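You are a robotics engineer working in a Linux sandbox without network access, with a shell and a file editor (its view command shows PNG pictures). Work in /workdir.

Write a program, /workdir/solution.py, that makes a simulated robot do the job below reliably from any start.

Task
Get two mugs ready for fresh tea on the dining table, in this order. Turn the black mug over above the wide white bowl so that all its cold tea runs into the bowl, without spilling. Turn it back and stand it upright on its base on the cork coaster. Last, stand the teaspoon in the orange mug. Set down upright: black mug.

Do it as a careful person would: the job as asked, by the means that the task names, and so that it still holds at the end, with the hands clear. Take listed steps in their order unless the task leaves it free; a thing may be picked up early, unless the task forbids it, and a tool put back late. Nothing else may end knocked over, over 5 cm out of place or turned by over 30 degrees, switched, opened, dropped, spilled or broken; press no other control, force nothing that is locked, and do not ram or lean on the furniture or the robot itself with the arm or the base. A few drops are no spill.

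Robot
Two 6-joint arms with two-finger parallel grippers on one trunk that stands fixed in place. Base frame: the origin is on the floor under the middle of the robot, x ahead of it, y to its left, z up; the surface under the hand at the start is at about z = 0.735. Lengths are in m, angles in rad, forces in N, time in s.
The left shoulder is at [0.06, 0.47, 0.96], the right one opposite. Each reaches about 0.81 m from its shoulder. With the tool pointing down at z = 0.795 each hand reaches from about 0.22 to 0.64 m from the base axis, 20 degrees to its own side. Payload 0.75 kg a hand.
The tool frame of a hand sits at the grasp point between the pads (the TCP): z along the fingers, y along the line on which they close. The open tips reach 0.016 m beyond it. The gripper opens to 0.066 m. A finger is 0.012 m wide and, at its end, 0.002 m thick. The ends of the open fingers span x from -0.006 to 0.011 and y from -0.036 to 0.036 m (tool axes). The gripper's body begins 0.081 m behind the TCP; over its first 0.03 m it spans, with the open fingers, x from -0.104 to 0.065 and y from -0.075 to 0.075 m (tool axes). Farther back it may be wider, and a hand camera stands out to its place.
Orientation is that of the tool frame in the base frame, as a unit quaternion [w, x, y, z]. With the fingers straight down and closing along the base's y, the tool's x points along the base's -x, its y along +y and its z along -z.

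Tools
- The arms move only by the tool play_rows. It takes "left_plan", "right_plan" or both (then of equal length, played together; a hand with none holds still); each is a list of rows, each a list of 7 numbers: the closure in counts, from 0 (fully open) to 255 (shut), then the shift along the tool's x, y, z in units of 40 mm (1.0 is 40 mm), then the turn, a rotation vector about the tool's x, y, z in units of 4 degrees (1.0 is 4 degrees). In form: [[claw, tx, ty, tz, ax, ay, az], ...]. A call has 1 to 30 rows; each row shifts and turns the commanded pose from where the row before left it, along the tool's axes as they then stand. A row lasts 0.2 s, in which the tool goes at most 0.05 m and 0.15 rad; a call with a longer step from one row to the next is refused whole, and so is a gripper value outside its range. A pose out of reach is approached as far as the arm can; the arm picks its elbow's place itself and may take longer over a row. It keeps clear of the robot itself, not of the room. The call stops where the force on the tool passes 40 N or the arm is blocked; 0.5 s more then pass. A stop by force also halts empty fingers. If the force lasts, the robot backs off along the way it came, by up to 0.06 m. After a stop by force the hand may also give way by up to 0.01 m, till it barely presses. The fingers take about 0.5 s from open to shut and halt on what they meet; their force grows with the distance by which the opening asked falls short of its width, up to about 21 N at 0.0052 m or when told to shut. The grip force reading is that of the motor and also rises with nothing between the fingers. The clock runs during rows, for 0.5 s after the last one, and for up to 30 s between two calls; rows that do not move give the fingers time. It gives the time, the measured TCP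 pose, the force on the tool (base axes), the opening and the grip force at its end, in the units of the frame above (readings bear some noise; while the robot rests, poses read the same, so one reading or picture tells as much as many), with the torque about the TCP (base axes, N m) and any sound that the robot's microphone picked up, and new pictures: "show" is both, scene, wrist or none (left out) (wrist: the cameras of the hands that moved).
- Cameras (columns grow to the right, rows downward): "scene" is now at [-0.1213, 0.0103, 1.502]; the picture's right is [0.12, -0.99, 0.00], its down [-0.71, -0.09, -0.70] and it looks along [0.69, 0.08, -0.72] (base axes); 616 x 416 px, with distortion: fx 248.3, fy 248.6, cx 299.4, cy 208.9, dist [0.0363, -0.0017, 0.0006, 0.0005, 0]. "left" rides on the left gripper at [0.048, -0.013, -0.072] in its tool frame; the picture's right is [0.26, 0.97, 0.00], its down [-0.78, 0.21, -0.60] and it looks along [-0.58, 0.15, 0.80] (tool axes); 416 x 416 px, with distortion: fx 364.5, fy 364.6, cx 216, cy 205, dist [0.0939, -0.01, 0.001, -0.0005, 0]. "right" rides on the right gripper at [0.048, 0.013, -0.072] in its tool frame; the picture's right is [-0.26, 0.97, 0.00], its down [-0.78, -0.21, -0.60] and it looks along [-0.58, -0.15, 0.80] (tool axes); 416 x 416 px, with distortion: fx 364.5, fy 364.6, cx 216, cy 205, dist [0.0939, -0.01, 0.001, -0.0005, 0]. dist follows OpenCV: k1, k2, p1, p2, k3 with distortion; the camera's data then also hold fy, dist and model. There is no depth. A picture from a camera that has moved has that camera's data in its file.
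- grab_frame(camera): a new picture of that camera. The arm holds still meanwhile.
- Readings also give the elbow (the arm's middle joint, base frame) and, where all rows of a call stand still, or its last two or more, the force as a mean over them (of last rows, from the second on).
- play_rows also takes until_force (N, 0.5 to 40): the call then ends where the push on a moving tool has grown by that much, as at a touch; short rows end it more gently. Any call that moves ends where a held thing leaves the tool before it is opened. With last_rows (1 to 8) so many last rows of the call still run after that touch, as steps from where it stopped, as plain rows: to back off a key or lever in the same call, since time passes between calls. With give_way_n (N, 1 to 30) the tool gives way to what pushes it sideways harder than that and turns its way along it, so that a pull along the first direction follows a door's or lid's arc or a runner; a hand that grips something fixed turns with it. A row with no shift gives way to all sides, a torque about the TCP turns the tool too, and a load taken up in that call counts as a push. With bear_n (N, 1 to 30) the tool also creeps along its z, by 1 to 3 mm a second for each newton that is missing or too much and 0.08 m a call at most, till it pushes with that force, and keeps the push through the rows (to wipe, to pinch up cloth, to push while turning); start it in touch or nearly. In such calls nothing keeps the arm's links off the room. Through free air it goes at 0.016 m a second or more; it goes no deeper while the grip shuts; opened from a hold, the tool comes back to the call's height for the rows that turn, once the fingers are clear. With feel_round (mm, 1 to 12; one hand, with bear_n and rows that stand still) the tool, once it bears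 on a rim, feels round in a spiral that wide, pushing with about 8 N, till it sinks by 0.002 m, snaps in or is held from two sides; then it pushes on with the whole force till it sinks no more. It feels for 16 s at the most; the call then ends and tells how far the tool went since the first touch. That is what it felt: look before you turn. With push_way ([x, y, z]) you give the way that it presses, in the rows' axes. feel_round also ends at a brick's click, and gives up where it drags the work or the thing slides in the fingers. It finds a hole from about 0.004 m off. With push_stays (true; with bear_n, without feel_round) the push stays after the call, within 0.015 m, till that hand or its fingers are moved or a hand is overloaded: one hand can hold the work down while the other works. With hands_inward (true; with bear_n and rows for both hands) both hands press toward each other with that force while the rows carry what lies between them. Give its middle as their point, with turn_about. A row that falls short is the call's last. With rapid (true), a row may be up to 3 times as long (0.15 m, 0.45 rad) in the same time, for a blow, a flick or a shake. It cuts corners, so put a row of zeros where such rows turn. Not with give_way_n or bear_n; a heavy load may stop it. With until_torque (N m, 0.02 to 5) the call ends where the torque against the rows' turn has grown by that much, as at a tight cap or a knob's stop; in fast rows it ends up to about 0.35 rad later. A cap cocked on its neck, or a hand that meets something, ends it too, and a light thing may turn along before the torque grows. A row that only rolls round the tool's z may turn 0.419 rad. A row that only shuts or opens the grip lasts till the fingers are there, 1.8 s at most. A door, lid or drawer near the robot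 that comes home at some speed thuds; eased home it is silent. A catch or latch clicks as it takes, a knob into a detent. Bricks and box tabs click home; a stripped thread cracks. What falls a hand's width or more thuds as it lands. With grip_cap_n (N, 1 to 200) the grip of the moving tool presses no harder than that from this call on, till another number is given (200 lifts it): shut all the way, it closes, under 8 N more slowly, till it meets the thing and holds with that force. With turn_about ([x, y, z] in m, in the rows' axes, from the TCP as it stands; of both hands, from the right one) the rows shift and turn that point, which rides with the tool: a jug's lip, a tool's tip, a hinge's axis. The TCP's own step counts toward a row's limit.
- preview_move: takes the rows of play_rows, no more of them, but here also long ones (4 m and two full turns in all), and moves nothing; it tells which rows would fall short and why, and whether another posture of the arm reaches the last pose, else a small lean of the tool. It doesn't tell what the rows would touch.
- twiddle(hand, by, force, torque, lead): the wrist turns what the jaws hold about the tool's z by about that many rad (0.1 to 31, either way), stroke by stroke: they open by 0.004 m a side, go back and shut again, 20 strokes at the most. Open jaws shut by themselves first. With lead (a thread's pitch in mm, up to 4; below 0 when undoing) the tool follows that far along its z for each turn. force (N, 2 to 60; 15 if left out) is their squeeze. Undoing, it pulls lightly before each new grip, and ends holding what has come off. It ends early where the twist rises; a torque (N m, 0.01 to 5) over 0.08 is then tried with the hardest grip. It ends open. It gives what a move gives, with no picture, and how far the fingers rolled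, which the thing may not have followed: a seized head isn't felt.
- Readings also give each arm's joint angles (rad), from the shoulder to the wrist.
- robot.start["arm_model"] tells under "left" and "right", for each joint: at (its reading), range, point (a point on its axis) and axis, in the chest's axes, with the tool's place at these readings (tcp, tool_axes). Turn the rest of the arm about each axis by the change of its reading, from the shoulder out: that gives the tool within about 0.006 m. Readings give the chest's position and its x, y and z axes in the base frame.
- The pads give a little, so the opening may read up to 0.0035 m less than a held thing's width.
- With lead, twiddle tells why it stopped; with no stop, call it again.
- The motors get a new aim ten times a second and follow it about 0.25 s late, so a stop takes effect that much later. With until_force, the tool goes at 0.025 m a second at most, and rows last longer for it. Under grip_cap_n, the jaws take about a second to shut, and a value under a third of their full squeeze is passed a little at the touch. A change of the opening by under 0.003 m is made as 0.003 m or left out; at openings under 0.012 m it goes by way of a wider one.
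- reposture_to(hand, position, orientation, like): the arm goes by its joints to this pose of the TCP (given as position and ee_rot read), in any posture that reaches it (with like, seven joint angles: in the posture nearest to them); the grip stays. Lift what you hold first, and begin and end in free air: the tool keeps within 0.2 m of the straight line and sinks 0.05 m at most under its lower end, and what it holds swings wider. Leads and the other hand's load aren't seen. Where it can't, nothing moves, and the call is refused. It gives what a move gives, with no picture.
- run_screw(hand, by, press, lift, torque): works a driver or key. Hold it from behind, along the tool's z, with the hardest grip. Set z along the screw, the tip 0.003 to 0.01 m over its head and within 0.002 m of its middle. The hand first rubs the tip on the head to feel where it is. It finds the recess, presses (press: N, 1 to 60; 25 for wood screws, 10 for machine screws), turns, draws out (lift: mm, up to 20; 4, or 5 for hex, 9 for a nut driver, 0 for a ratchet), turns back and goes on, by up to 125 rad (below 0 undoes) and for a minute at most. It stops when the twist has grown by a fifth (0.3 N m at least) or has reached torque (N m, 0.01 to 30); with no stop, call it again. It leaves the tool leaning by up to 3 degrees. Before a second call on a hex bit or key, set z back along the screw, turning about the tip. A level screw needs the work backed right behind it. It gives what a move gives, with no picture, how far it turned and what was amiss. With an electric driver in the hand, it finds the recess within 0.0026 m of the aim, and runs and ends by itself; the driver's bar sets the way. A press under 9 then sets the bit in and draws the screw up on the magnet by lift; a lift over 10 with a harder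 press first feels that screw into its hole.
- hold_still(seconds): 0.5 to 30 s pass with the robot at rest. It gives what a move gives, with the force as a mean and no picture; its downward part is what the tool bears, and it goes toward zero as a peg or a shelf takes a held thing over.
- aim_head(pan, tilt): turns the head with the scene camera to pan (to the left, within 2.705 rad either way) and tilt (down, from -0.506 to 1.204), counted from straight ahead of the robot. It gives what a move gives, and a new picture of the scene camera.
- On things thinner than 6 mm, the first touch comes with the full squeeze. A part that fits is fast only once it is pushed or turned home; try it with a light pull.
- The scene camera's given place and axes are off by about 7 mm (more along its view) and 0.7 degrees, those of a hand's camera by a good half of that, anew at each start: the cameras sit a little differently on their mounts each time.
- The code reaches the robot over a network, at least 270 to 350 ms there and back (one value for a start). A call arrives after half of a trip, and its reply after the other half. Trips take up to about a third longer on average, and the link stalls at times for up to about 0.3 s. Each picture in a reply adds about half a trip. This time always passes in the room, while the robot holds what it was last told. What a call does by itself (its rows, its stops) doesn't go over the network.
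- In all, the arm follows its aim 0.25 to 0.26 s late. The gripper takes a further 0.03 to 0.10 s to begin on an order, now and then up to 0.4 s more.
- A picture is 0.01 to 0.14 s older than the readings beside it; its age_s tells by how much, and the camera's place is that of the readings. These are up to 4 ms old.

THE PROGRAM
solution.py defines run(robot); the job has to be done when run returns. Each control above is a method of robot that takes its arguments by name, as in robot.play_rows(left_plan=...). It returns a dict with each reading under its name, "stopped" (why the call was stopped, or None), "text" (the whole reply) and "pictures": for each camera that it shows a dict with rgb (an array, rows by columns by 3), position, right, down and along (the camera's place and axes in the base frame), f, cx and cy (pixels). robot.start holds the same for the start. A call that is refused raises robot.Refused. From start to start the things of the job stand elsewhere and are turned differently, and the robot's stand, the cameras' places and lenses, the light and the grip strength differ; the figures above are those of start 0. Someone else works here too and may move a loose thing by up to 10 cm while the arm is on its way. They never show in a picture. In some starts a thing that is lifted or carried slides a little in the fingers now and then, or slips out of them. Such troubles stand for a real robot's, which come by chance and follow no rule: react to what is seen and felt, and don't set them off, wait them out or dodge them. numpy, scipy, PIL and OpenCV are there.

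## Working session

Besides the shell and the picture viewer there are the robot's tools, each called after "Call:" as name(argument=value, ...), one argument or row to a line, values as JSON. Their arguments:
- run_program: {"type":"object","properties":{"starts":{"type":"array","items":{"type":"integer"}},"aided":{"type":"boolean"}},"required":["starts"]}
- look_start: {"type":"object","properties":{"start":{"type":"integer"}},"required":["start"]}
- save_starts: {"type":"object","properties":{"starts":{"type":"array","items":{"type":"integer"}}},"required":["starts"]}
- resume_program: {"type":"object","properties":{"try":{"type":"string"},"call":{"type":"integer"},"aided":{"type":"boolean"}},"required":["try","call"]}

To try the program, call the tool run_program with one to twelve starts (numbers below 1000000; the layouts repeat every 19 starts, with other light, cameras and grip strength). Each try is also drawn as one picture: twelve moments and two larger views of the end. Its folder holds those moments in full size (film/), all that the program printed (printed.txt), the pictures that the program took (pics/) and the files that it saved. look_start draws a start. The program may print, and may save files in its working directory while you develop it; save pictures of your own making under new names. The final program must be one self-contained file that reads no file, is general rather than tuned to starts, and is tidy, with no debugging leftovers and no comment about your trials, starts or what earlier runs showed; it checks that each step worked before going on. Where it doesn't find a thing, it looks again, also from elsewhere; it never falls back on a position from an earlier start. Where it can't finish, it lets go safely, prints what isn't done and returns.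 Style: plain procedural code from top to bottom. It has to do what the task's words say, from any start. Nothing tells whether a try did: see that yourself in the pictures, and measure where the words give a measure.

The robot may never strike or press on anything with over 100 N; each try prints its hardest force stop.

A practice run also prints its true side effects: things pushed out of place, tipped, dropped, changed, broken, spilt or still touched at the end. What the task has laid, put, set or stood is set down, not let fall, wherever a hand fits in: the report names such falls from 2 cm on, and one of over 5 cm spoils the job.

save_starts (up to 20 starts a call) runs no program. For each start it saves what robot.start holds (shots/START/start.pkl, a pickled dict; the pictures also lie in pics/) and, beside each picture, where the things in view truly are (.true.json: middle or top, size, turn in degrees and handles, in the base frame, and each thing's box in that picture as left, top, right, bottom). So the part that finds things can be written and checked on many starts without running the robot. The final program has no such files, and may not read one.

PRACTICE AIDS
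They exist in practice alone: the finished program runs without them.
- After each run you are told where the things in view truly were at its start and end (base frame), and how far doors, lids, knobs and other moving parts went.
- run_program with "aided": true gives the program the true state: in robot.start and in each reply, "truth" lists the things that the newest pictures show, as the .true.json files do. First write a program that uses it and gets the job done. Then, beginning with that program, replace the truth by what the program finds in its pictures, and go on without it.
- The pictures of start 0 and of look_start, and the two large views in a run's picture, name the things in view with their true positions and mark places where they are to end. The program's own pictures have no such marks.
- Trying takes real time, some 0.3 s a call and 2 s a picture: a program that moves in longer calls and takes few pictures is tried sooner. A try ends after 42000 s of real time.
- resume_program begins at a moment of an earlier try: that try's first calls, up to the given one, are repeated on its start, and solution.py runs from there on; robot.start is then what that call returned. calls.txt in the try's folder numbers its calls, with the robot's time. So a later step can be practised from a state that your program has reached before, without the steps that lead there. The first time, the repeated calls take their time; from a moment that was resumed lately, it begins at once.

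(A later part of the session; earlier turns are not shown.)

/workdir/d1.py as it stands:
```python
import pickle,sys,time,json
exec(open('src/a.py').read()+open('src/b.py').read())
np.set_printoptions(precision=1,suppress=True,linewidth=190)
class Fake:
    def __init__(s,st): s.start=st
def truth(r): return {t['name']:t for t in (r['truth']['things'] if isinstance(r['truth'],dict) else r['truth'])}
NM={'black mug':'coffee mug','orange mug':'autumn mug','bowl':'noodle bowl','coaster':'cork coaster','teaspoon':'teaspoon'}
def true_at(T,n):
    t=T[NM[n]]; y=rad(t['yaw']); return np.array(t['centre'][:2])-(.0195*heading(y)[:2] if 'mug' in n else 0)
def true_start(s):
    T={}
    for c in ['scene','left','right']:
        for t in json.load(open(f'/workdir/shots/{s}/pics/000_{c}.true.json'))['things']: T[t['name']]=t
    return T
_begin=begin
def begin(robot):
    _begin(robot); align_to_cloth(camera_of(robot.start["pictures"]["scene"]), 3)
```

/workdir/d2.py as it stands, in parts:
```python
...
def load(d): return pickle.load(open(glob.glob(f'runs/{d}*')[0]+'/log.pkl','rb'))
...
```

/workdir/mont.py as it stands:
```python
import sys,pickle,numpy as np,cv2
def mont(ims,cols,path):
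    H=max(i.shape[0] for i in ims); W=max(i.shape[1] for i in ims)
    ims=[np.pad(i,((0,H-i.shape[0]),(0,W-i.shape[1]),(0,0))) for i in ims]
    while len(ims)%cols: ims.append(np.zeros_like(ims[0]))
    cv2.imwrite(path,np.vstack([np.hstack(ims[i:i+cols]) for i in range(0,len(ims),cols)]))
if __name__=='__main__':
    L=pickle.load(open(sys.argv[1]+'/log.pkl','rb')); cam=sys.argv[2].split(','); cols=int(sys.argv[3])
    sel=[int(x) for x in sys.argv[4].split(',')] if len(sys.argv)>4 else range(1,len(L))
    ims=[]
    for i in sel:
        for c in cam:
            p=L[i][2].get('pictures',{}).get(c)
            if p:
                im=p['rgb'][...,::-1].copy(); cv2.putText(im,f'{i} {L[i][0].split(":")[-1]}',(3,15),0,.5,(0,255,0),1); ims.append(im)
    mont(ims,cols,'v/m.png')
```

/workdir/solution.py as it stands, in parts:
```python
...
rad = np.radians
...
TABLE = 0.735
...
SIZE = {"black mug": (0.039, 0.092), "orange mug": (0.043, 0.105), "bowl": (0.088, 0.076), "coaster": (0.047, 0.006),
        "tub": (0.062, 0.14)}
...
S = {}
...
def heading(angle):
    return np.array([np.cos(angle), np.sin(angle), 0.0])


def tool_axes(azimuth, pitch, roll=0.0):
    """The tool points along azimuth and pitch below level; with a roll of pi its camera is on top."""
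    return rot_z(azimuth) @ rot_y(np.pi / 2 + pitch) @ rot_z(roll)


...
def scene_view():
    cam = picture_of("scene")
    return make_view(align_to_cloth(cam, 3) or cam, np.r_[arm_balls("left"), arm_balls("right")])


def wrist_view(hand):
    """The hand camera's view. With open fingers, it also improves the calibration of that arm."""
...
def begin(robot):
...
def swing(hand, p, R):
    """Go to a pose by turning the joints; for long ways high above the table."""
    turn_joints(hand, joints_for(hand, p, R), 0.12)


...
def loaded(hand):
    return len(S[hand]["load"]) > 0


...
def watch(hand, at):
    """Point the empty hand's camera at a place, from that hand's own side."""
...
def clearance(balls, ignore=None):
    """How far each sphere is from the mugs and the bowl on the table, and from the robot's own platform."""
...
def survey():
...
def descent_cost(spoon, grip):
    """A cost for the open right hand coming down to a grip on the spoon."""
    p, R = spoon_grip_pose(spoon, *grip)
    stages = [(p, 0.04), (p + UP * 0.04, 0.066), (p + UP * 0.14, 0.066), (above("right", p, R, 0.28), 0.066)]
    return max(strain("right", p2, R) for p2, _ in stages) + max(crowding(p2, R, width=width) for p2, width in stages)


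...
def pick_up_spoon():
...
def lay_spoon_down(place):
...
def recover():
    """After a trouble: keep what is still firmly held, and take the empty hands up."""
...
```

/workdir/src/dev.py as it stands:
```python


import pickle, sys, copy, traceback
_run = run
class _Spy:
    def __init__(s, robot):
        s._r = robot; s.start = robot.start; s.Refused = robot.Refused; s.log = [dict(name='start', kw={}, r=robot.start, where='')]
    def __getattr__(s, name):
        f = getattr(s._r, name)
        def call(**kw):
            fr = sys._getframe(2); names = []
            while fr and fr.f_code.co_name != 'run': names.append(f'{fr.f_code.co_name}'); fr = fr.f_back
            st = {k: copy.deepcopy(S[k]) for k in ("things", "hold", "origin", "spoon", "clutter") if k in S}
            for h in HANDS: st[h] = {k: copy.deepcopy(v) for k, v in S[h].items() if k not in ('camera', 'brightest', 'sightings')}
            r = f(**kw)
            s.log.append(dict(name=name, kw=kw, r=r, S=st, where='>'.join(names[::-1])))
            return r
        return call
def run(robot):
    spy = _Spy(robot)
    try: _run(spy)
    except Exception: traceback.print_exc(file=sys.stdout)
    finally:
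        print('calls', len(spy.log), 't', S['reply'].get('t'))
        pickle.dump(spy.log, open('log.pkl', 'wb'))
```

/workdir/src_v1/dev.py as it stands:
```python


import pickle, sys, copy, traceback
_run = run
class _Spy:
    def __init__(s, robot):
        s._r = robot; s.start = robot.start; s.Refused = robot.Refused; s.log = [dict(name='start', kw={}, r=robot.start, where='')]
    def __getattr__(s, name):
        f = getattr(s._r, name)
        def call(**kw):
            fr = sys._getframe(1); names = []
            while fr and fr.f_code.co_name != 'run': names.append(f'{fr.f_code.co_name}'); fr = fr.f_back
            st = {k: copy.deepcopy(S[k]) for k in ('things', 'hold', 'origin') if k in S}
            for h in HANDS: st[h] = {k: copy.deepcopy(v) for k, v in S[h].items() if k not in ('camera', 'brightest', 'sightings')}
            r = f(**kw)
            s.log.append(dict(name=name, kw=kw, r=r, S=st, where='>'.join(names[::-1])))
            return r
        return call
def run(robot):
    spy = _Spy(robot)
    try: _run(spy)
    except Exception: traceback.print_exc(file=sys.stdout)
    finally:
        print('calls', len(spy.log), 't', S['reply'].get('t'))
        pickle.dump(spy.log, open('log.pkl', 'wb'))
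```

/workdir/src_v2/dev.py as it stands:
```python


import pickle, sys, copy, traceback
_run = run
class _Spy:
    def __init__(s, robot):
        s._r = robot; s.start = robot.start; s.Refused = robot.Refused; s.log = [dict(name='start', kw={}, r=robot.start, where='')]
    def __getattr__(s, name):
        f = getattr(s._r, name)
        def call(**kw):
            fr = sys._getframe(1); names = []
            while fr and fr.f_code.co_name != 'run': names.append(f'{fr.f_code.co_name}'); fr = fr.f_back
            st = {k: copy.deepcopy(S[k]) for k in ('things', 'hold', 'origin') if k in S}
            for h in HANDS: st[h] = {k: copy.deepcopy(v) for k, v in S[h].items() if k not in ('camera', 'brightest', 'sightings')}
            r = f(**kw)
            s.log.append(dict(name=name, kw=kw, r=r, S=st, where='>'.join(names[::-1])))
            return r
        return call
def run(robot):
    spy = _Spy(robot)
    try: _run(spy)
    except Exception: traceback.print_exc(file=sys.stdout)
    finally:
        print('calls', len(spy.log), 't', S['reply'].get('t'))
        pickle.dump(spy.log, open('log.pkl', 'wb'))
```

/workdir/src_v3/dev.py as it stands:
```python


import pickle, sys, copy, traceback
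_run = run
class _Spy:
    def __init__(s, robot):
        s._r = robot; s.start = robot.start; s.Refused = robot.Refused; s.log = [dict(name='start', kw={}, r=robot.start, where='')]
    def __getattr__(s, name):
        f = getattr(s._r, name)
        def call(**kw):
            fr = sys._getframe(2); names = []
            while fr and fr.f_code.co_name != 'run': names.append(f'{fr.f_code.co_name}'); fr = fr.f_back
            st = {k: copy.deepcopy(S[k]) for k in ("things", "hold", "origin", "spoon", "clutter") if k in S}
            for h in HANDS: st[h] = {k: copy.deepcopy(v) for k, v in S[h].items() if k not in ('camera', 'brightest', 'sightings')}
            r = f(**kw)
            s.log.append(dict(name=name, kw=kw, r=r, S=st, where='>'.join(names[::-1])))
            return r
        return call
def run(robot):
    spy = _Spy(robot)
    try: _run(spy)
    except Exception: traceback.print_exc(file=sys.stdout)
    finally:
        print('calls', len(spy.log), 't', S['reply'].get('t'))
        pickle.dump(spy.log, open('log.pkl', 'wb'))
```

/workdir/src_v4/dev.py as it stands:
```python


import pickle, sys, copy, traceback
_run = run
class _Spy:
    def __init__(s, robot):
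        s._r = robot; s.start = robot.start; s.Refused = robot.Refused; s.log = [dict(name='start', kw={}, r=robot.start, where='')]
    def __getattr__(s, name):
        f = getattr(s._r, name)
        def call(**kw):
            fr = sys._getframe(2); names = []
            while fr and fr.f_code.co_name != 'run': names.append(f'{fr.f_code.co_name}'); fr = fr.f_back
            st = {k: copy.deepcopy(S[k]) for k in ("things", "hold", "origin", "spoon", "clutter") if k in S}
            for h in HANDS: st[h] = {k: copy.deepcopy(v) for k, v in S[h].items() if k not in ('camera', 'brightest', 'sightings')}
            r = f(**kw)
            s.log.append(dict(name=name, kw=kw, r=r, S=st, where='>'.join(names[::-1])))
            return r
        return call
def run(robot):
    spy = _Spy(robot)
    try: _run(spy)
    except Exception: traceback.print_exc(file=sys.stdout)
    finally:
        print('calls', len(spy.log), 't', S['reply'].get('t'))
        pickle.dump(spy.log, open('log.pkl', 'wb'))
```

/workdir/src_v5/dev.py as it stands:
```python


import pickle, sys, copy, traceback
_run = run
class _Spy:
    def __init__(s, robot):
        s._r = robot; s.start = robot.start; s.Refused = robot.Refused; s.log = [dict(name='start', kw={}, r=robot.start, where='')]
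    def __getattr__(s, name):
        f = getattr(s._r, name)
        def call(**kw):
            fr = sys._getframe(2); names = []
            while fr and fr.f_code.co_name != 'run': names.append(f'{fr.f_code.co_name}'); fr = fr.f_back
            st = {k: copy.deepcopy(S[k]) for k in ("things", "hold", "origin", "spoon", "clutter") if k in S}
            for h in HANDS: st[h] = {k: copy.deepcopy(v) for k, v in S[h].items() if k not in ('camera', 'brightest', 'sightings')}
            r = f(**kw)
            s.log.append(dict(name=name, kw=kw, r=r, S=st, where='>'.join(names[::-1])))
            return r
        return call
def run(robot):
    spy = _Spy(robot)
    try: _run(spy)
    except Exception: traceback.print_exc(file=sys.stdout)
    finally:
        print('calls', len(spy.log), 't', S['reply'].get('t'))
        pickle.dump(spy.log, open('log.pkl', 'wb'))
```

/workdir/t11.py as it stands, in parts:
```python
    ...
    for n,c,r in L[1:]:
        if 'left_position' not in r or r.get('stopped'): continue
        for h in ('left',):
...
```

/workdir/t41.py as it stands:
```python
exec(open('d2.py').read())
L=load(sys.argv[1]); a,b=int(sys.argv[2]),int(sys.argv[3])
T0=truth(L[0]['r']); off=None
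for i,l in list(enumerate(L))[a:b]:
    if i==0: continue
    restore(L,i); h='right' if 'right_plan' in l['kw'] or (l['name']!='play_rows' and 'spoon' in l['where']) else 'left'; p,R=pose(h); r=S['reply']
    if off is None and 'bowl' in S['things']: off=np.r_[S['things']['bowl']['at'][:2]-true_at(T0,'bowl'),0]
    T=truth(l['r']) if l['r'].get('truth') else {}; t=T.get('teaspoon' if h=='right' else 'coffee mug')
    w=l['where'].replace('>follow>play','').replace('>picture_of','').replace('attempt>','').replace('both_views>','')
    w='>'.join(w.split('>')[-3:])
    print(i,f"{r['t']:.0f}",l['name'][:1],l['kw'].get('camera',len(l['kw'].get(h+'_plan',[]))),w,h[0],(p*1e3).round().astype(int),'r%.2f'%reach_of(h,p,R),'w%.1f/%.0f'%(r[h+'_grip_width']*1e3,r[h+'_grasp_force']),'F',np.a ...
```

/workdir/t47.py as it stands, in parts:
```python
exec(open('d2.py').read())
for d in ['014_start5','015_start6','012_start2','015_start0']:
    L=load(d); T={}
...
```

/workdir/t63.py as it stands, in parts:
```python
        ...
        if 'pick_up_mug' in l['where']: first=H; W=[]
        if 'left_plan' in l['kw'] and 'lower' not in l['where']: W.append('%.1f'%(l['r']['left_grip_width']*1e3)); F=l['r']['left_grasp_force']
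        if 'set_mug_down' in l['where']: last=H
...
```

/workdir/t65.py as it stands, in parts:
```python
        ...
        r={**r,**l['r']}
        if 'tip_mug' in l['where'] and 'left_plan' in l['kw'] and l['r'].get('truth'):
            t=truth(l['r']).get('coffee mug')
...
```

View /workdir/v/m.png

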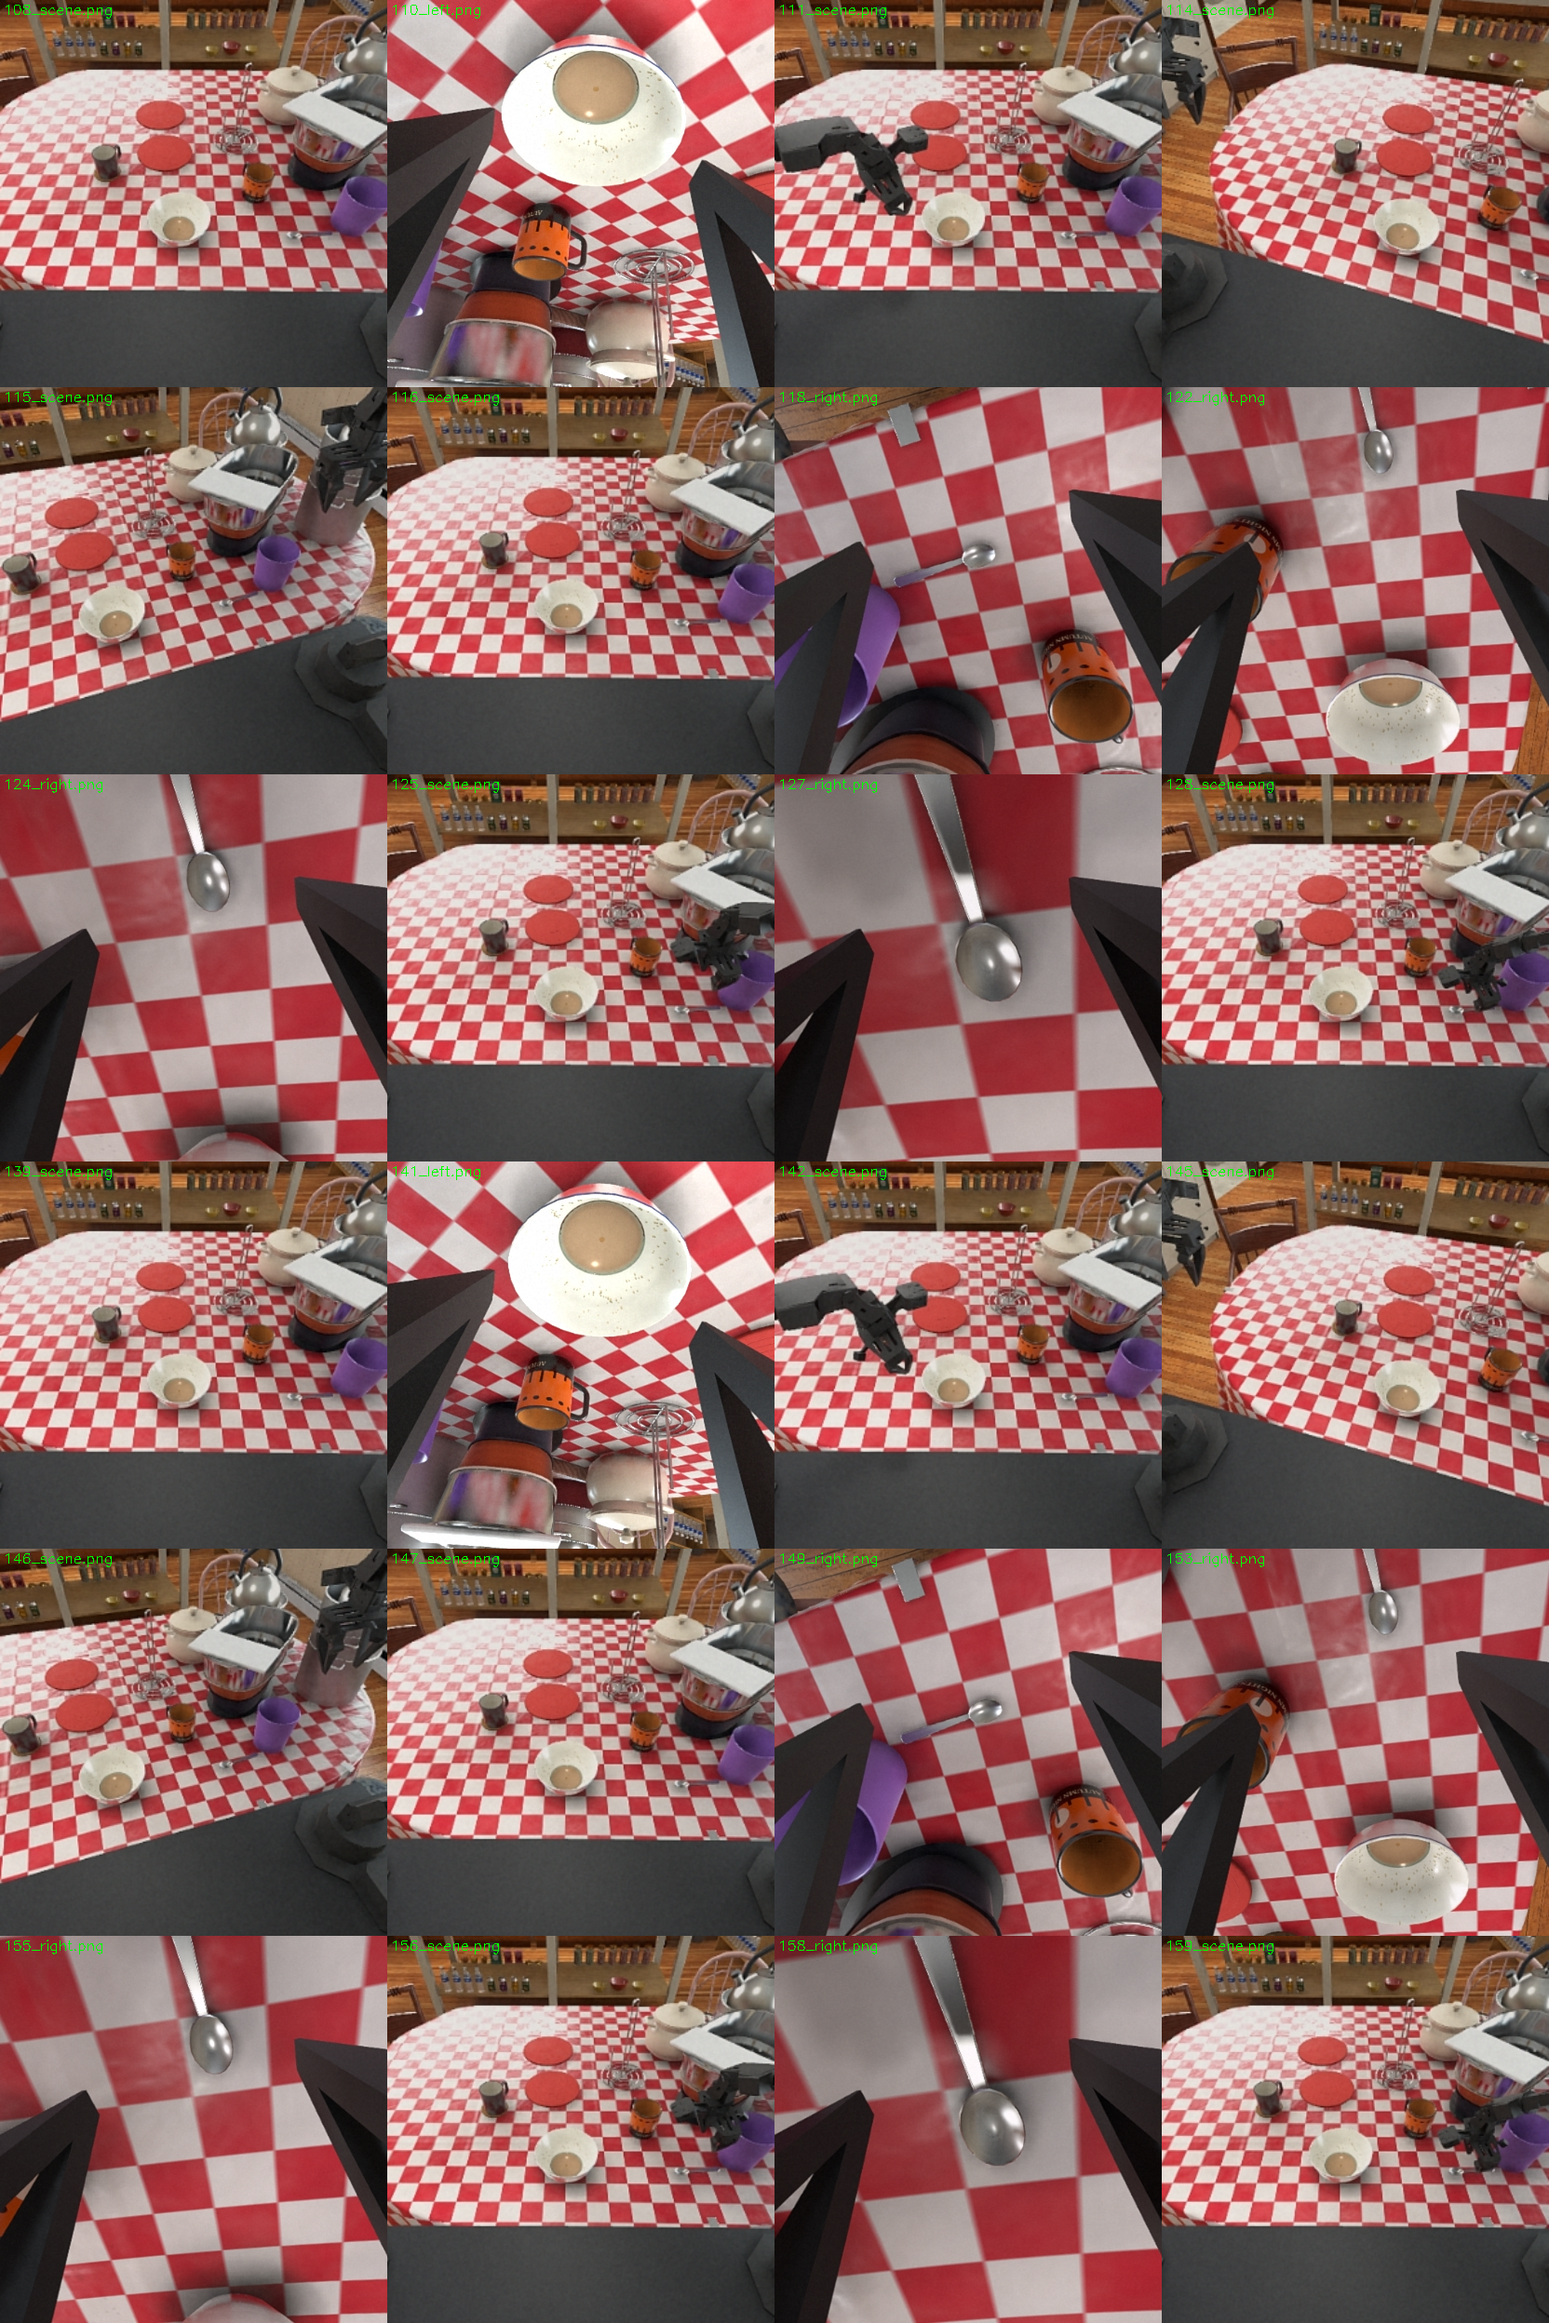

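```bash
cd /workdir; df -h . | tail -1; free -g | head -2; cat runs/021_start2009/printed.txt | head -3; sed -n 10,45p runs/021_start2009/calls.txt | tr '\n' ';'; echo; ls runs/021_start2009/pics/*.png | sed 's/.*\///' | tr '\n' ' ' | cut -c1-400; echo; python - <<'E'
exec(open('d2.py').read())
L=load('022_start2006')
print([ (i,l['where']) for i,l in enumerate(L) if l['r'].get('stopped')])
E
```

```text
/dev/vda        252G  6.0G   76G   8% /
               total        used        free      shared  buff/cache   available
Mem:               3           0           3           0           0           3
Trouble: the left arm was stopped (stopped in row 7 (left hand): the held thing left the tool; the commanded pose is now the measured one)
Trouble: the black mug was not found
Trouble: the black mug was not found
10 21.5 s grab_frame;11 22.8 s play_rows;12 24.6 s play_rows;13 26.2 s play_rows;14 28.0 s play_rows;15 30.4 s play_rows;16 32.5 s play_rows;17 35.6 s play_rows;18 37.8 s hold_still;19 38.8 s play_rows;20 40.4 s play_rows;21 41.5 s play_rows;22 42.9 s play_rows;23 44.3 s play_rows;24 49.3 s play_rows;25 51.7 s play_rows;26 52.0 s grab_frame;27 53.8 s play_rows;28 54.8 s play_rows;29 56.2 s aim_head;30 58.8 s aim_head;31 60.9 s aim_head;32 63.5 s play_rows;33 63.8 s grab_frame;34 66.7 s play_rows;35 67.0 s grab_frame;36 69.3 s play_rows;37 69.6 s grab_frame;38 72.0 s play_rows;39 72.3 s grab_frame;40 75.8 s play_rows;41 77.8 s play_rows;42 78.1 s grab_frame;43 81.0 s play_rows;44 81.3 s grab_frame;45 83.9 s play_rows;
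000_left.png 000_right.png 000_scene.png 002_right.png 005_scene.png 008_left.png 009_scene.png 011_left.png 012_scene.png 032_scene.png 035_scene.png 036_scene.png 037_scene.png 039_left.png 042_left.png 044_left.png 047_left.png 051_right.png 053_right.png 056_right.png 058_right.png 069_scene.png 072_scene.png 073_scene.png 074_scene.png 076_left.png 079_left.png 081_left.png 083_left.png 087_r

[(41, 'attempt>stand_mug>put_mug_on_coaster>go_straight>follow>play')]
```

View /workdir/runs/021_start2009/film.png

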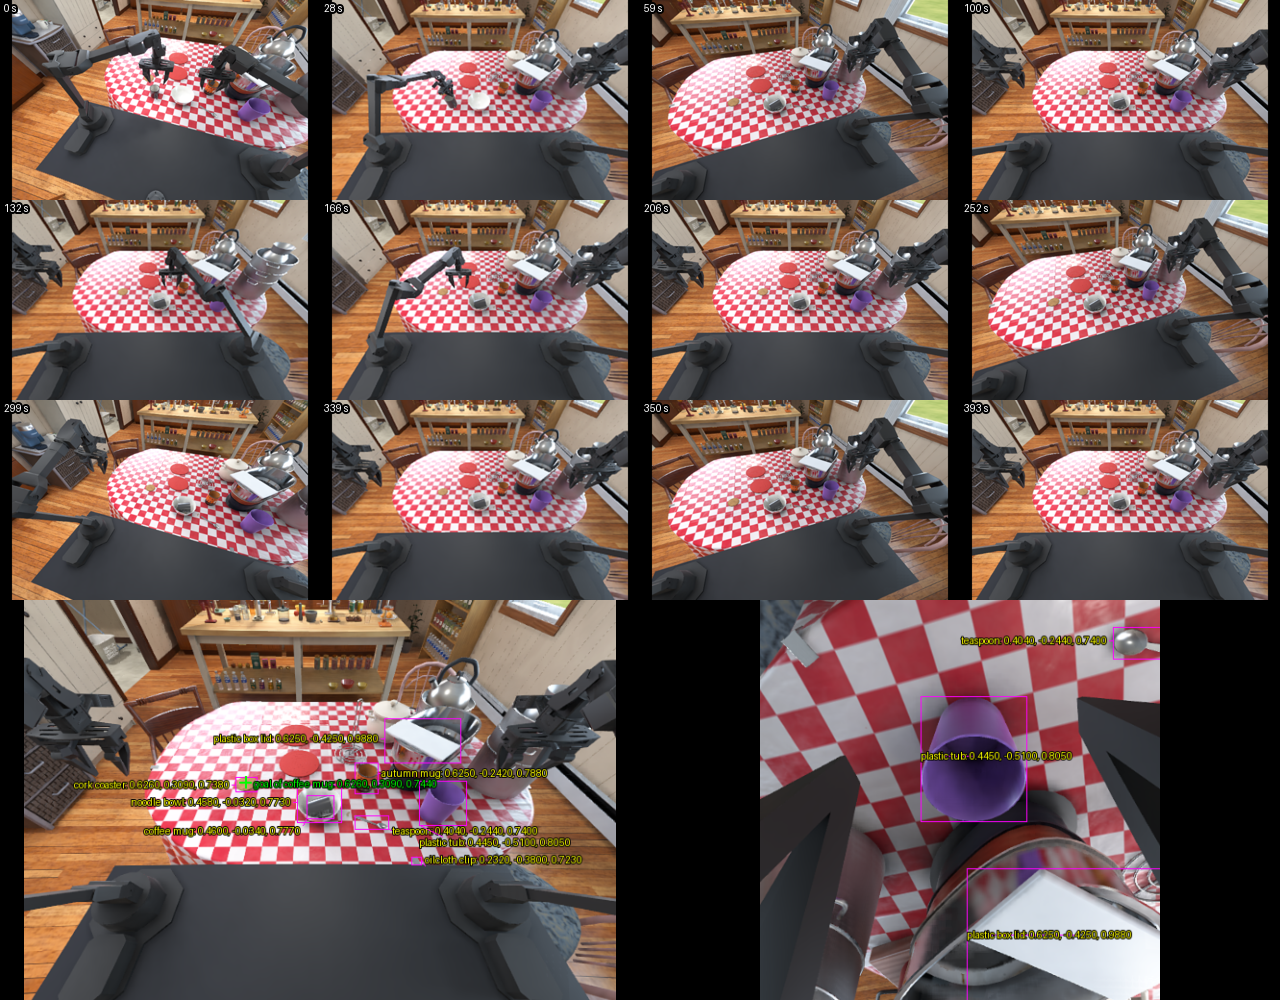

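```bash
cd /workdir; python t41.py 022_start2006 33 52; cat > t71.py <<'E'
exec(open('d2.py').read())
for d in ['014_start5','016_start14','016_start15','019_start10']:
    L=load(d)
    for i,l in enumerate(L):
        if l['r'].get('stopped') and 'left hand' in l['r']['stopped'] and 'left the tool' in l['r']['stopped'] or (i>1 and 'S' in l and len(l['S']['left']['load']) and l['r'].get('left_grip_width',1)<.0015):
            print(d,i,l['r']['stopped'])
            for j in range(i-5,i+1):
                r=L[j]['r']; print('    ',j,'%.1f'%r['t'],L[j]['where'].replace('attempt>','').replace('>follow>play',''),len(L[j]['kw'].get('left_plan',[])),r.get('left_position'),r.get('left_grip_width'),r.get('left_grasp_force'))
            break
E
python t71.py
```

```text
33 84 p 21 empty_mug>finish_pouring>turn_back l [381  76 983] r0.50 w5.7/21 F [-14  12  -7] T [340  44 953] y-94 t 11 
34 84 g right empty_mug>wrist_view l [381  76 983] r0.50 w5.7/21 F [-14  12  -7] T [340  44 953] y-94 t 11 
35 84 g scene empty_mug>scene_view l [381  76 983] r0.50 w5.7/21 F [-14  12  -7] T [340  44 953] y-94 t 11 
36 87 p 7 watch>swing>turn_joints r [ 326 -143 1005] r0.43 w65.9/0 F [-8 -9 -2] T [ 386 -281  740] y3 t 0 
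37 91 p 15 stand_mug>put_mug_on_coaster>carry l [658 294 932] r0.58 w5.2/21 F [-31   8  -8] T [656 243 900] y-41 t 14 
38 92 p 1 put_mug_on_coaster>carry>go_straight l [663 296 930] r0.58 w5.2/21 F [5 0 4] T [662 245 898] y-41 t 15 
39 92 g right stand_mug>put_mug_on_coaster>wrist_view l [663 296 930] r0.58 w5.2/21 F [5 0 4] T [662 245 898] y-41 t 15 
40 92 g scene stand_mug>put_mug_on_coaster>scene_view l [663 296 930] r0.58 w5.2/21 F [5 0 4] T [662 245 898] y-41 t 15 
41 95 p 2 stand_mug>put_mug_on_coaster>go_straight l [643 302 916] r0.56 w5.2/21 F [-27   7  -7] T [640 252 883] y-42 t 13 in row 2 (left hand): the force on the tool passed i
42 98 h 0 recover l [644 303 915] r0.57 w5.2/21 F [-23   5  -5] T [641 252 882] y-42 t 13 
43 99 p 1 recover>relax l [646 302 914] r0.57 w5.2/21 F [-29   7  -6] T [642 252 882] y-42 t 13 
44 100 p 1 recover>relax r [ 328 -142 1005] r0.43 w65.9/0 F [7 8 0] T [ 386 -281  740] y3 t 0 
45 101 p 3 recover>set_claw>play r [ 328 -142 1005] r0.43 w65.9/0 F [ 8  8 -1] T [ 386 -281  740] y3 t 0 
46 105 p 14 park>swing>turn_joints r [ 266 -473 1153] r0.44 w65.9/0 F [ 2  1 -6] T [ 386 -281  740] y3 t 0 
47 109 p 15 watch>swing>turn_joints r [ 322 -144 1008] r0.43 w65.9/0 F [-4 -7  0] T [ 386 -281  740] y3 t 0 
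48 110 p 2 carry>rise>go_straight l [640 303 917] r0.57 w5.2/21 F [  8  -2 -10] T [637 253 884] y-41 t 11 
49 112 p 2 stand_mug>put_mug_on_coaster>carry l [636 303 942] r0.56 w5.2/21 F [31 -7 -1] T [634 252 910] y-43 t 15 
50 113 p 1 put_mug_on_coaster>carry>go_straight l [634 303 945] r0.56 w5.2/22 F [ -9   2 -10] T [632 253 912] y-42 t 14 
51 113 g right stand_mug>put_mug_on_coaster>wrist_view l [634 303 945] r0.56 w5.2/22 F [ -9   2 -10] T [632 253 912] y-42 t 14 
014_start5 16 stopped in row 3 (left hand): the held thing left the tool; the commanded pose is now the measured one
     11 26.7 empty_mug>pick_up_mug>go_straight 1 [0.3981, 0.0762, 0.8479] 0.032 0.1
     12 28.6 empty_mug>pick_up_mug>go_straight 5 [0.4001, 0.0769, 0.812] 0.032 0.0
     13 30.3 empty_mug>pick_up_mug>set_claw>play 3 [0.4006, 0.0771, 0.8112] 0.0068 26.4
     14 32.2 empty_mug>pick_up_mug>go_straight 5 [0.4027, 0.0774, 0.8574] 0.0037 27.1
     15 35.0 empty_mug>watch>swing 0 [0.403, 0.0772, 0.8587] 0.0041 26.8
     16 37.4 empty_mug>carry>rise>go_straight 4 [0.4032, 0.0769, 0.907] 0.0 21.6
016_start14 16 stopped in row 4 (left hand): the held thing left the tool; the commanded pose is now the measured one
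     11 22.4 empty_mug>pick_up_mug>go_straight 1 [0.4717, 0.1866, 0.8474] 0.0318 0.0
     12 24.3 empty_mug>pick_up_mug>go_straight 5 [0.4709, 0.1867, 0.8086] 0.0318 0.0
     13 25.9 empty_mug>pick_up_mug>set_claw>play 3 [0.4705, 0.1871, 0.8078] 0.0074 32.9
     14 27.7 empty_mug>pick_up_mug>go_straight 5 [0.4707, 0.1903, 0.8482] 0.0078 33.6
     15 30.1 empty_mug>watch>swing 0 [0.4715, 0.19, 0.8495] 0.0078 33.2
     16 32.7 empty_mug>carry>rise>go_straight 4 [0.4722, 0.1905, 0.9355] 0.0 25.6
016_start15 17 stopped in row 4 (left hand): the held thing left the tool; the commanded pose is now the measured one
     12 25.6 empty_mug>pick_up_mug>go_straight 1 [0.3565, 0.1353, 0.8544] 0.0319 0.0
     13 27.7 empty_mug>pick_up_mug>go_straight 6 [0.3536, 0.1364, 0.8166] 0.0319 0.1
     14 29.5 empty_mug>pick_up_mug>set_claw>play 3 [0.3534, 0.1368, 0.8155] 0.0065 25.8
     15 31.5 empty_mug>pick_up_mug>go_straight 5 [0.354, 0.1376, 0.8595] 0.0059 26.4
     16 34.0 empty_mug>watch>swing 0 [0.3545, 0.1372, 0.8608] 0.0059 26.3
     17 36.6 empty_mug>carry>rise>go_straight 4 [0.3547, 0.1369, 0.9342] 0.0 20.9
019_start10 65 stopped in row 5 (left hand): the held thing left the tool; the commanded pose is now the measured oneTraceback (most recent call last):
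  File "/workdir/t71.py", line 8, in <module>
    r=L[j]['r']; print('    ',j,'%.1f'%r['t'],L[j]['where'].replace('attempt>','').replace('>follow>play',''),len(L[j]['kw'].get('left_plan',[])),r.get('left_position'),r.get('left_grip_width'),r.get('left_grasp_force'))
                                       ~^^^^^
KeyError: 't'
```

```bash
cd /workdir; cat > src/collect.py <<'E'


def _truth():
    T = {}
    for l in S["robot"].log:
        t = l['r'].get('truth')
        if t: T.update({x['name']: x for x in (t['things'] if isinstance(t, dict) else t)})
    return T
_find = find
def find(name, views, near=False):
    if name != 'teaspoon': return _find(name, views, near)
    T = _truth()
    off = np.r_[S['things']['bowl']['at'][:2] - np.array(T['noodle bowl']['centre'][:2]), 0]
    t = T['teaspoon']
    S['things'][name] = dict(at=np.r_[t['centre'][:2], TABLE] + off, angle=rad(t['yaw'] + 90), score=1)
    return S['things'][name]
_rng = np.random.default_rng()
_choose = choose_spoon_grip
def _place():
    grip = S['spoon']['grip']; kind = _rng.choice(['tub', 'tub', 'tub', 'orange mug', 'bowl', 'any', 'any'])
    for k in range(3000):
        if kind == 'any' or k > 1500 or kind not in S['things']: at = np.array([_rng.uniform(.32, .6), _rng.uniform(-.5, -.1), TABLE])
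        else: at = S['things'][kind]['at'] + heading(_rng.uniform(0, 7)) * (SIZE[kind][0] + _rng.uniform(.03, .12))
        place = dict(at=at, angle=_rng.uniform(0, 2 * np.pi))
        edge = S['things']['tub']['at'][0] - .17 if 'tub' in S['things'] else .33
        ends = np.array([np.r_[at + heading(place["angle"]) * along, 0.012] for along in (-0.06, 0, 0.06)])
        if ends[:, 0].min() < edge or at[1] < -.5 or at[1] > -.08 or clearance(ends).min() < .005: continue
        if descent_cost(place, grip) < 2.5: return place
    return S['spoon']['taken_from']
def _cycle():
    if not loaded('right'): pick_up_spoon()
    lay_spoon_down(_place())
    scene_view()
    if _rng.random() < .35:
        call("aim_head", pan=-.3, tilt=0.87); call("aim_head", pan=0., tilt=0.87)
    if _rng.random() < .5:
        swing('right', np.array([.3, -.3, 1.06]), tool_axes(0, rad(105))); wrist_view('right')
def _run(robot):
    begin(robot); survey(); watch('left', S['things']['orange mug']['at'])
    for k in range(9):
        try: _cycle()
        except (RuntimeError, robot.Refused) as e:
            print('Trouble', k, e); recover()
E
cat src/{a,b,c,d,e}.py src/dev.py src/collect.py > solution.py; python -c "import solution"
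```

```text
(no output)
```

Call:
run_program(
  starts=[3000,3001,3002,3003,3004,3005,3006,3007],
  aided=true,
)

```text
start 3000: the program ran to its end; ended at 437 s after 273 calls; force stops 0; side effects: none; picture: runs/023_start3000/film.png
truly, at the start (base frame, m): coffee mug middle [0.353, 0.243, 0.781], turned -151.0 degrees; noodle bowl middle [0.409, -0.025, 0.773], turned 160.0 degrees; cork coaster middle [0.631, 0.281, 0.738], turned -126.0 degrees; teaspoon middle [0.422, -0.216, 0.74], turned -137.0 degrees; autumn mug middle [0.629, -0.241, 0.788], turned 163.0 degrees; plastic box lid middle [0.625, -0.425, 0.988], turned 130.0 degrees; oilcloth clip middle [0.232, -0.38, 0.723], turned 90.0 degrees
truly, at the end (base frame, m): coffee mug middle [0.353, 0.243, 0.781], turned -151.0 degrees; noodle bowl middle [0.409, -0.025, 0.773], turned 160.0 degrees; cork coaster middle [0.631, 0.281, 0.738], turned -126.0 degrees; teaspoon middle [0.374, -0.327, 0.74], turned 82.0 degrees; autumn mug middle [0.629, -0.241, 0.788], turned 163.0 degrees; plastic box lid middle [0.625, -0.425, 0.988], turned 130.0 degrees; plastic tub middle [0.445, -0.51, 0.805], turned 90.0 degrees; oilcloth clip middle [0.232, -0.38, 0.723], turned 90.0 degrees
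Trouble 0 the right arm was stopped (stopped in row 4 (right hand): the held thing left the tool; the commanded pose is now the measured one)
Trouble 1 the fingers have not shut on the teaspoon's handle
Trouble 3 the right arm was stopped (stopped in row 4 (right hand): the held thing left the tool; the commanded pose is now the measured one)
Trouble 4 the right arm was stopped (stopped in row 7 (right hand): the held thing left the tool; the commanded pose is now the measured one)
Trouble 6 the right arm was stopped (stopped in row 6 (right hand): the held thing left the tool; the commanded pose is now the measured one)
calls 274 t 436.3

start 3001: the program ran to its end; ended at 491 s after 294 calls; force stops 0; side effects: none; picture: runs/023_start3001/film.png
truly, at the start (base frame, m): coffee mug middle [0.354, 0.211, 0.781], turned -8.0 degrees; noodle bowl middle [0.417, 0.032, 0.773], turned 5.0 degrees; cork coaster middle [0.581, 0.352, 0.738], turned 115.0 degrees; teaspoon middle [0.389, -0.218, 0.74], turned -131.0 degrees; autumn mug middle [0.552, -0.182, 0.788], turned 166.0 degrees; oilcloth clip middle [0.232, -0.33, 0.723], turned 90.0 degrees
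truly, at the end (base frame, m): coffee mug middle [0.354, 0.211, 0.781], turned -8.0 degrees; noodle bowl middle [0.417, 0.032, 0.773], turned 5.0 degrees; cork coaster middle [0.581, 0.352, 0.738], turned 115.0 degrees; teaspoon middle [0.338, -0.316, 0.74], turned -159.0 degrees; autumn mug middle [0.552, -0.182, 0.788], turned 166.0 degrees; plastic tub middle [0.445, -0.46, 0.805], turned 90.0 degrees; plastic box lid middle [0.625, -0.375, 0.988], turned 130.0 degrees; oilcloth clip middle [0.232, -0.33, 0.723], turned 90.0 degrees
calls 295 t 490.1

start 3002: the program ran to its end; ended at 523 s after 324 calls; force stops 0; side effects: none; picture: runs/023_start3002/film.png
truly, at the start (base frame, m): coffee mug middle [0.44, 0.146, 0.781], turned -170.0 degrees; noodle bowl middle [0.419, -0.019, 0.773], turned -172.0 degrees; cork coaster middle [0.504, 0.291, 0.738], turned -117.0 degrees; teaspoon middle [0.355, -0.296, 0.74], turned -7.0 degrees; autumn mug middle [0.508, -0.197, 0.788], turned 16.0 degrees; plastic box lid middle [0.575, -0.425, 0.988], turned 130.0 degrees; plastic tub middle [0.395, -0.51, 0.805], turned 90.0 degrees
truly, at the end (base frame, m): coffee mug middle [0.44, 0.146, 0.781], turned -170.0 degrees; noodle bowl middle [0.419, -0.019, 0.773], turned -172.0 degrees; cork coaster middle [0.504, 0.291, 0.738], turned -117.0 degrees; teaspoon middle [0.304, -0.152, 0.74], turned 4.0 degrees; autumn mug middle [0.508, -0.197, 0.788], turned 16.0 degrees; plastic box lid middle [0.575, -0.425, 0.988], turned 130.0 degrees; plastic tub middle [0.395, -0.51, 0.805], turned 90.0 degrees; oilcloth clip middle [0.182, -0.38, 0.723], turned 90.0 degrees
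calls 325 t 522.0

start 3003: the program ran to its end; ended at 546 s after 313 calls; force stops 0; side effects: none; picture: runs/023_start3003/film.png
truly, at the start (base frame, m): coffee mug middle [0.477, 0.201, 0.781], turned -50.0 degrees; noodle bowl middle [0.435, -0.007, 0.773], turned 1.0 degrees; cork coaster middle [0.621, 0.27, 0.738], turned 110.0 degrees; teaspoon middle [0.371, -0.232, 0.74], turned -29.0 degrees; autumn mug middle [0.527, -0.172, 0.788], turned 16.0 degrees; oilcloth clip middle [0.232, -0.38, 0.723], turned 90.0 degrees
truly, at the end (base frame, m): coffee mug middle [0.477, 0.201, 0.781], turned -50.0 degrees; noodle bowl middle [0.435, -0.007, 0.773], turned 1.0 degrees; cork coaster middle [0.621, 0.27, 0.738], turned 110.0 degrees; teaspoon middle [0.35, -0.481, 0.74], turned 177.0 degrees; autumn mug middle [0.527, -0.172, 0.788], turned 16.0 degrees; plastic tub middle [0.445, -0.51, 0.805], turned 90.0 degrees; plastic box lid middle [0.625, -0.425, 0.988], turned 130.0 degrees; oilcloth clip middle [0.232, -0.38, 0.723], turned 90.0 degrees
calls 314 t 545.6

start 3004: the program ran to its end; ended at 486 s after 292 calls; force stops 0; side effects: none; picture: runs/023_start3004/film.png
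truly, at the start (base frame, m): coffee mug middle [0.324, -0.025, 0.781], turned 151.0 degrees; noodle bowl middle [0.543, -0.065, 0.773], turned -109.0 degrees; cork coaster middle [0.537, 0.224, 0.738], turned 15.0 degrees; teaspoon middle [0.332, -0.351, 0.74], turned 61.0 degrees; autumn mug middle [0.578, -0.272, 0.788], turned 116.0 degrees; plastic box lid middle [0.625, -0.475, 0.988], turned 130.0 degrees; oilcloth clip middle [0.232, -0.43, 0.723], turned 90.0 degrees
truly, at the end (base frame, m): coffee mug middle [0.324, -0.025, 0.781], turned 151.0 degrees; noodle bowl middle [0.543, -0.065, 0.773], turned -109.0 degrees; cork coaster middle [0.537, 0.224, 0.738], turned 15.0 degrees; teaspoon middle [0.434, -0.42, 0.74], turned -151.0 degrees; autumn mug middle [0.578, -0.272, 0.788], turned 116.0 degrees; oilcloth clip middle [0.232, -0.43, 0.723], turned 90.0 degrees; plastic box lid middle [0.625, -0.475, 0.988], turned 130.0 degrees; plastic tub middle [0.445, -0.56, 0.805], turned 90.0 degrees
Trouble 0 the right arm was stopped (stopped in row 7 (right hand): the held thing left the tool; the commanded pose is now the measured one)
Trouble 6 the right arm was stopped (stopped in row 5 (right hand): the held thing left the tool; the commanded pose is now the measured one)
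calls 293 t 485.7

start 3005: the program ran to its end; ended at 509 s after 306 calls; force stops 0; side effects: none; picture: runs/023_start3005/film.png
truly, at the start (base frame, m): coffee mug middle [0.298, 0.166, 0.781], turned -134.0 degrees; noodle bowl middle [0.479, -0.022, 0.773], turned -172.0 degrees; cork coaster middle [0.536, 0.163, 0.738], turned -156.0 degrees; teaspoon middle [0.359, -0.289, 0.74], turned -51.0 degrees; autumn mug middle [0.525, -0.226, 0.788], turned -102.0 degrees; plastic box lid middle [0.625, -0.425, 0.988], turned 130.0 degrees; oilcloth clip middle [0.232, -0.38, 0.723], turned 90.0 degrees
truly, at the end (base frame, m): coffee mug middle [0.298, 0.166, 0.781], turned -134.0 degrees; noodle bowl middle [0.479, -0.022, 0.773], turned -172.0 degrees; cork coaster middle [0.536, 0.163, 0.738], turned -156.0 degrees; teaspoon middle [0.329, -0.442, 0.74], turned 165.0 degrees; autumn mug middle [0.525, -0.226, 0.788], turned -102.0 degrees; oilcloth clip middle [0.232, -0.38, 0.723], turned 90.0 degrees; plastic box lid middle [0.625, -0.425, 0.988], turned 130.0 degrees; plastic tub middle [0.445, -0.51, 0.805], turned 90.0 degrees
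Trouble 2 the right arm was stopped (stopped in row 7 (right hand): the held thing left the tool; the commanded pose is now the measured one)
calls 307 t 508.4

start 3006: the program ran to its end; ended at 506 s after 316 calls; force stops 0; side effects: none; picture: runs/023_start3006/film.png
truly, at the start (base frame, m): coffee mug middle [0.539, 0.255, 0.781], turned -24.0 degrees; noodle bowl middle [0.553, 0.013, 0.773], turned -9.0 degrees; cork coaster middle [0.586, 0.389, 0.738], turned 1.0 degrees; teaspoon middle [0.386, -0.122, 0.74], turned -162.0 degrees; autumn mug middle [0.618, -0.162, 0.788], turned 162.0 degrees; oilcloth clip middle [0.282, -0.33, 0.723], turned 90.0 degrees
truly, at the end (base frame, m): coffee mug middle [0.539, 0.255, 0.781], turned -24.0 degrees; noodle bowl middle [0.553, 0.013, 0.773], turned -9.0 degrees; cork coaster middle [0.586, 0.389, 0.738], turned 1.0 degrees; teaspoon middle [0.435, -0.32, 0.74], turned -178.0 degrees; autumn mug middle [0.618, -0.162, 0.788], turned 162.0 degrees; plastic tub middle [0.495, -0.46, 0.805], turned 90.0 degrees; oilcloth clip middle [0.282, -0.33, 0.723], turned 90.0 degrees
calls 317 t 505.3

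start 3007: the program ran to its end; ended at 319 s after 205 calls; force stops 0; side effects: none; picture: runs/023_start3007/film.png
truly, at the start (base frame, m): coffee mug middle [0.349, 0.066, 0.781], turned 157.0 degrees; noodle bowl middle [0.593, 0.056, 0.773], turned 176.0 degrees; cork coaster middle [0.485, 0.294, 0.738], turned -132.0 degrees; teaspoon middle [0.443, -0.298, 0.74], turned 163.0 degrees; autumn mug middle [0.625, -0.234, 0.788], turned -170.0 degrees; oilcloth clip middle [0.282, -0.38, 0.723], turned 90.0 degrees
truly, at the end (base frame, m): coffee mug middle [0.349, 0.066, 0.781], turned 157.0 degrees; noodle bowl middle [0.593, 0.056, 0.773], turned 176.0 degrees; cork coaster middle [0.485, 0.294, 0.738], turned -132.0 degrees; teaspoon middle [0.499, -0.182, 0.74], turned -32.0 degrees; autumn mug middle [0.625, -0.234, 0.788], turned -170.0 degrees; oilcloth clip middle [0.282, -0.38, 0.723], turned 90.0 degrees; plastic tub middle [0.495, -0.51, 0.805], turned 90.0 degrees; plastic box lid middle [0.675, -0.425, 0.988], turned 130.0 degrees; black roasting pan middle [0.76, -0.525, 0.786], turned 130.0 degrees; copper roasting pan middle [0.76, -0.525, 0.859], turned 130.0 degrees; paper towel stand middle [0.898, -0.215, 0.887], turned 130.0 degrees; oval platter middle [0.76, -0.525, 0.741], turned 130.0 degrees; steel roasting pan middle [0.76, -0.525, 0.937], turned 130.0 degrees; round trivet middle [0.822, 0.061, 0.739], turned 90.0 degrees
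Trouble 5 the right hand has no grip
Traceback (most recent call last):
  File "solution.py", line 1371, in _run
    try: _cycle()
         ~~~~~~^^
  File "solution.py", line 1361, in _cycle
    if not loaded('right'): pick_up_spoon()
                            ~~~~~~~~~~~~~^^
  File "solution.py", line 1205, in pick_up_spoon
    check_grip("right")
    ~~~~~~~~~~^^^^^^^^^
  File "solution.py", line 726, in check_grip
    raise RuntimeError(f"the {hand} hand has no grip")
RuntimeError: the right hand has no grip

During handling of the above exception, another exception occurred:

Traceback (most recent call last):
  File "solution.py", line 1326, in run
    try: _run(spy)
         ~~~~^^^^^
  File "solution.py", line 1373, in _run
    print('Trouble', k, e); recover()
                            ~~~~~~~^^
  File "solution.py", line 1259, in recover
    relax(hand)
    ~~~~~^^^^^^
  File "solution.py", line 629, in relax
    follow(hand, [joints(hand)], learn=False)
    ~~~~~~^^^^^^^^^^^^^^^^^^^^^^^^^^^^^^^^^^^
  File "solution.py", line 621, in follow
    play(hand, poses)
    ~~~~^^^^^^^^^^^^^
  File "solution.py", line 604, in play
    raise RuntimeError(f"the {hand} arm was stopped ({S['reply']['stopped']})")
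RuntimeError: the left arm was stopped (stopped in row 1 (right hand): the held thing left the tool; the commanded pose is now the measured one)
calls 206 t 318.8
```

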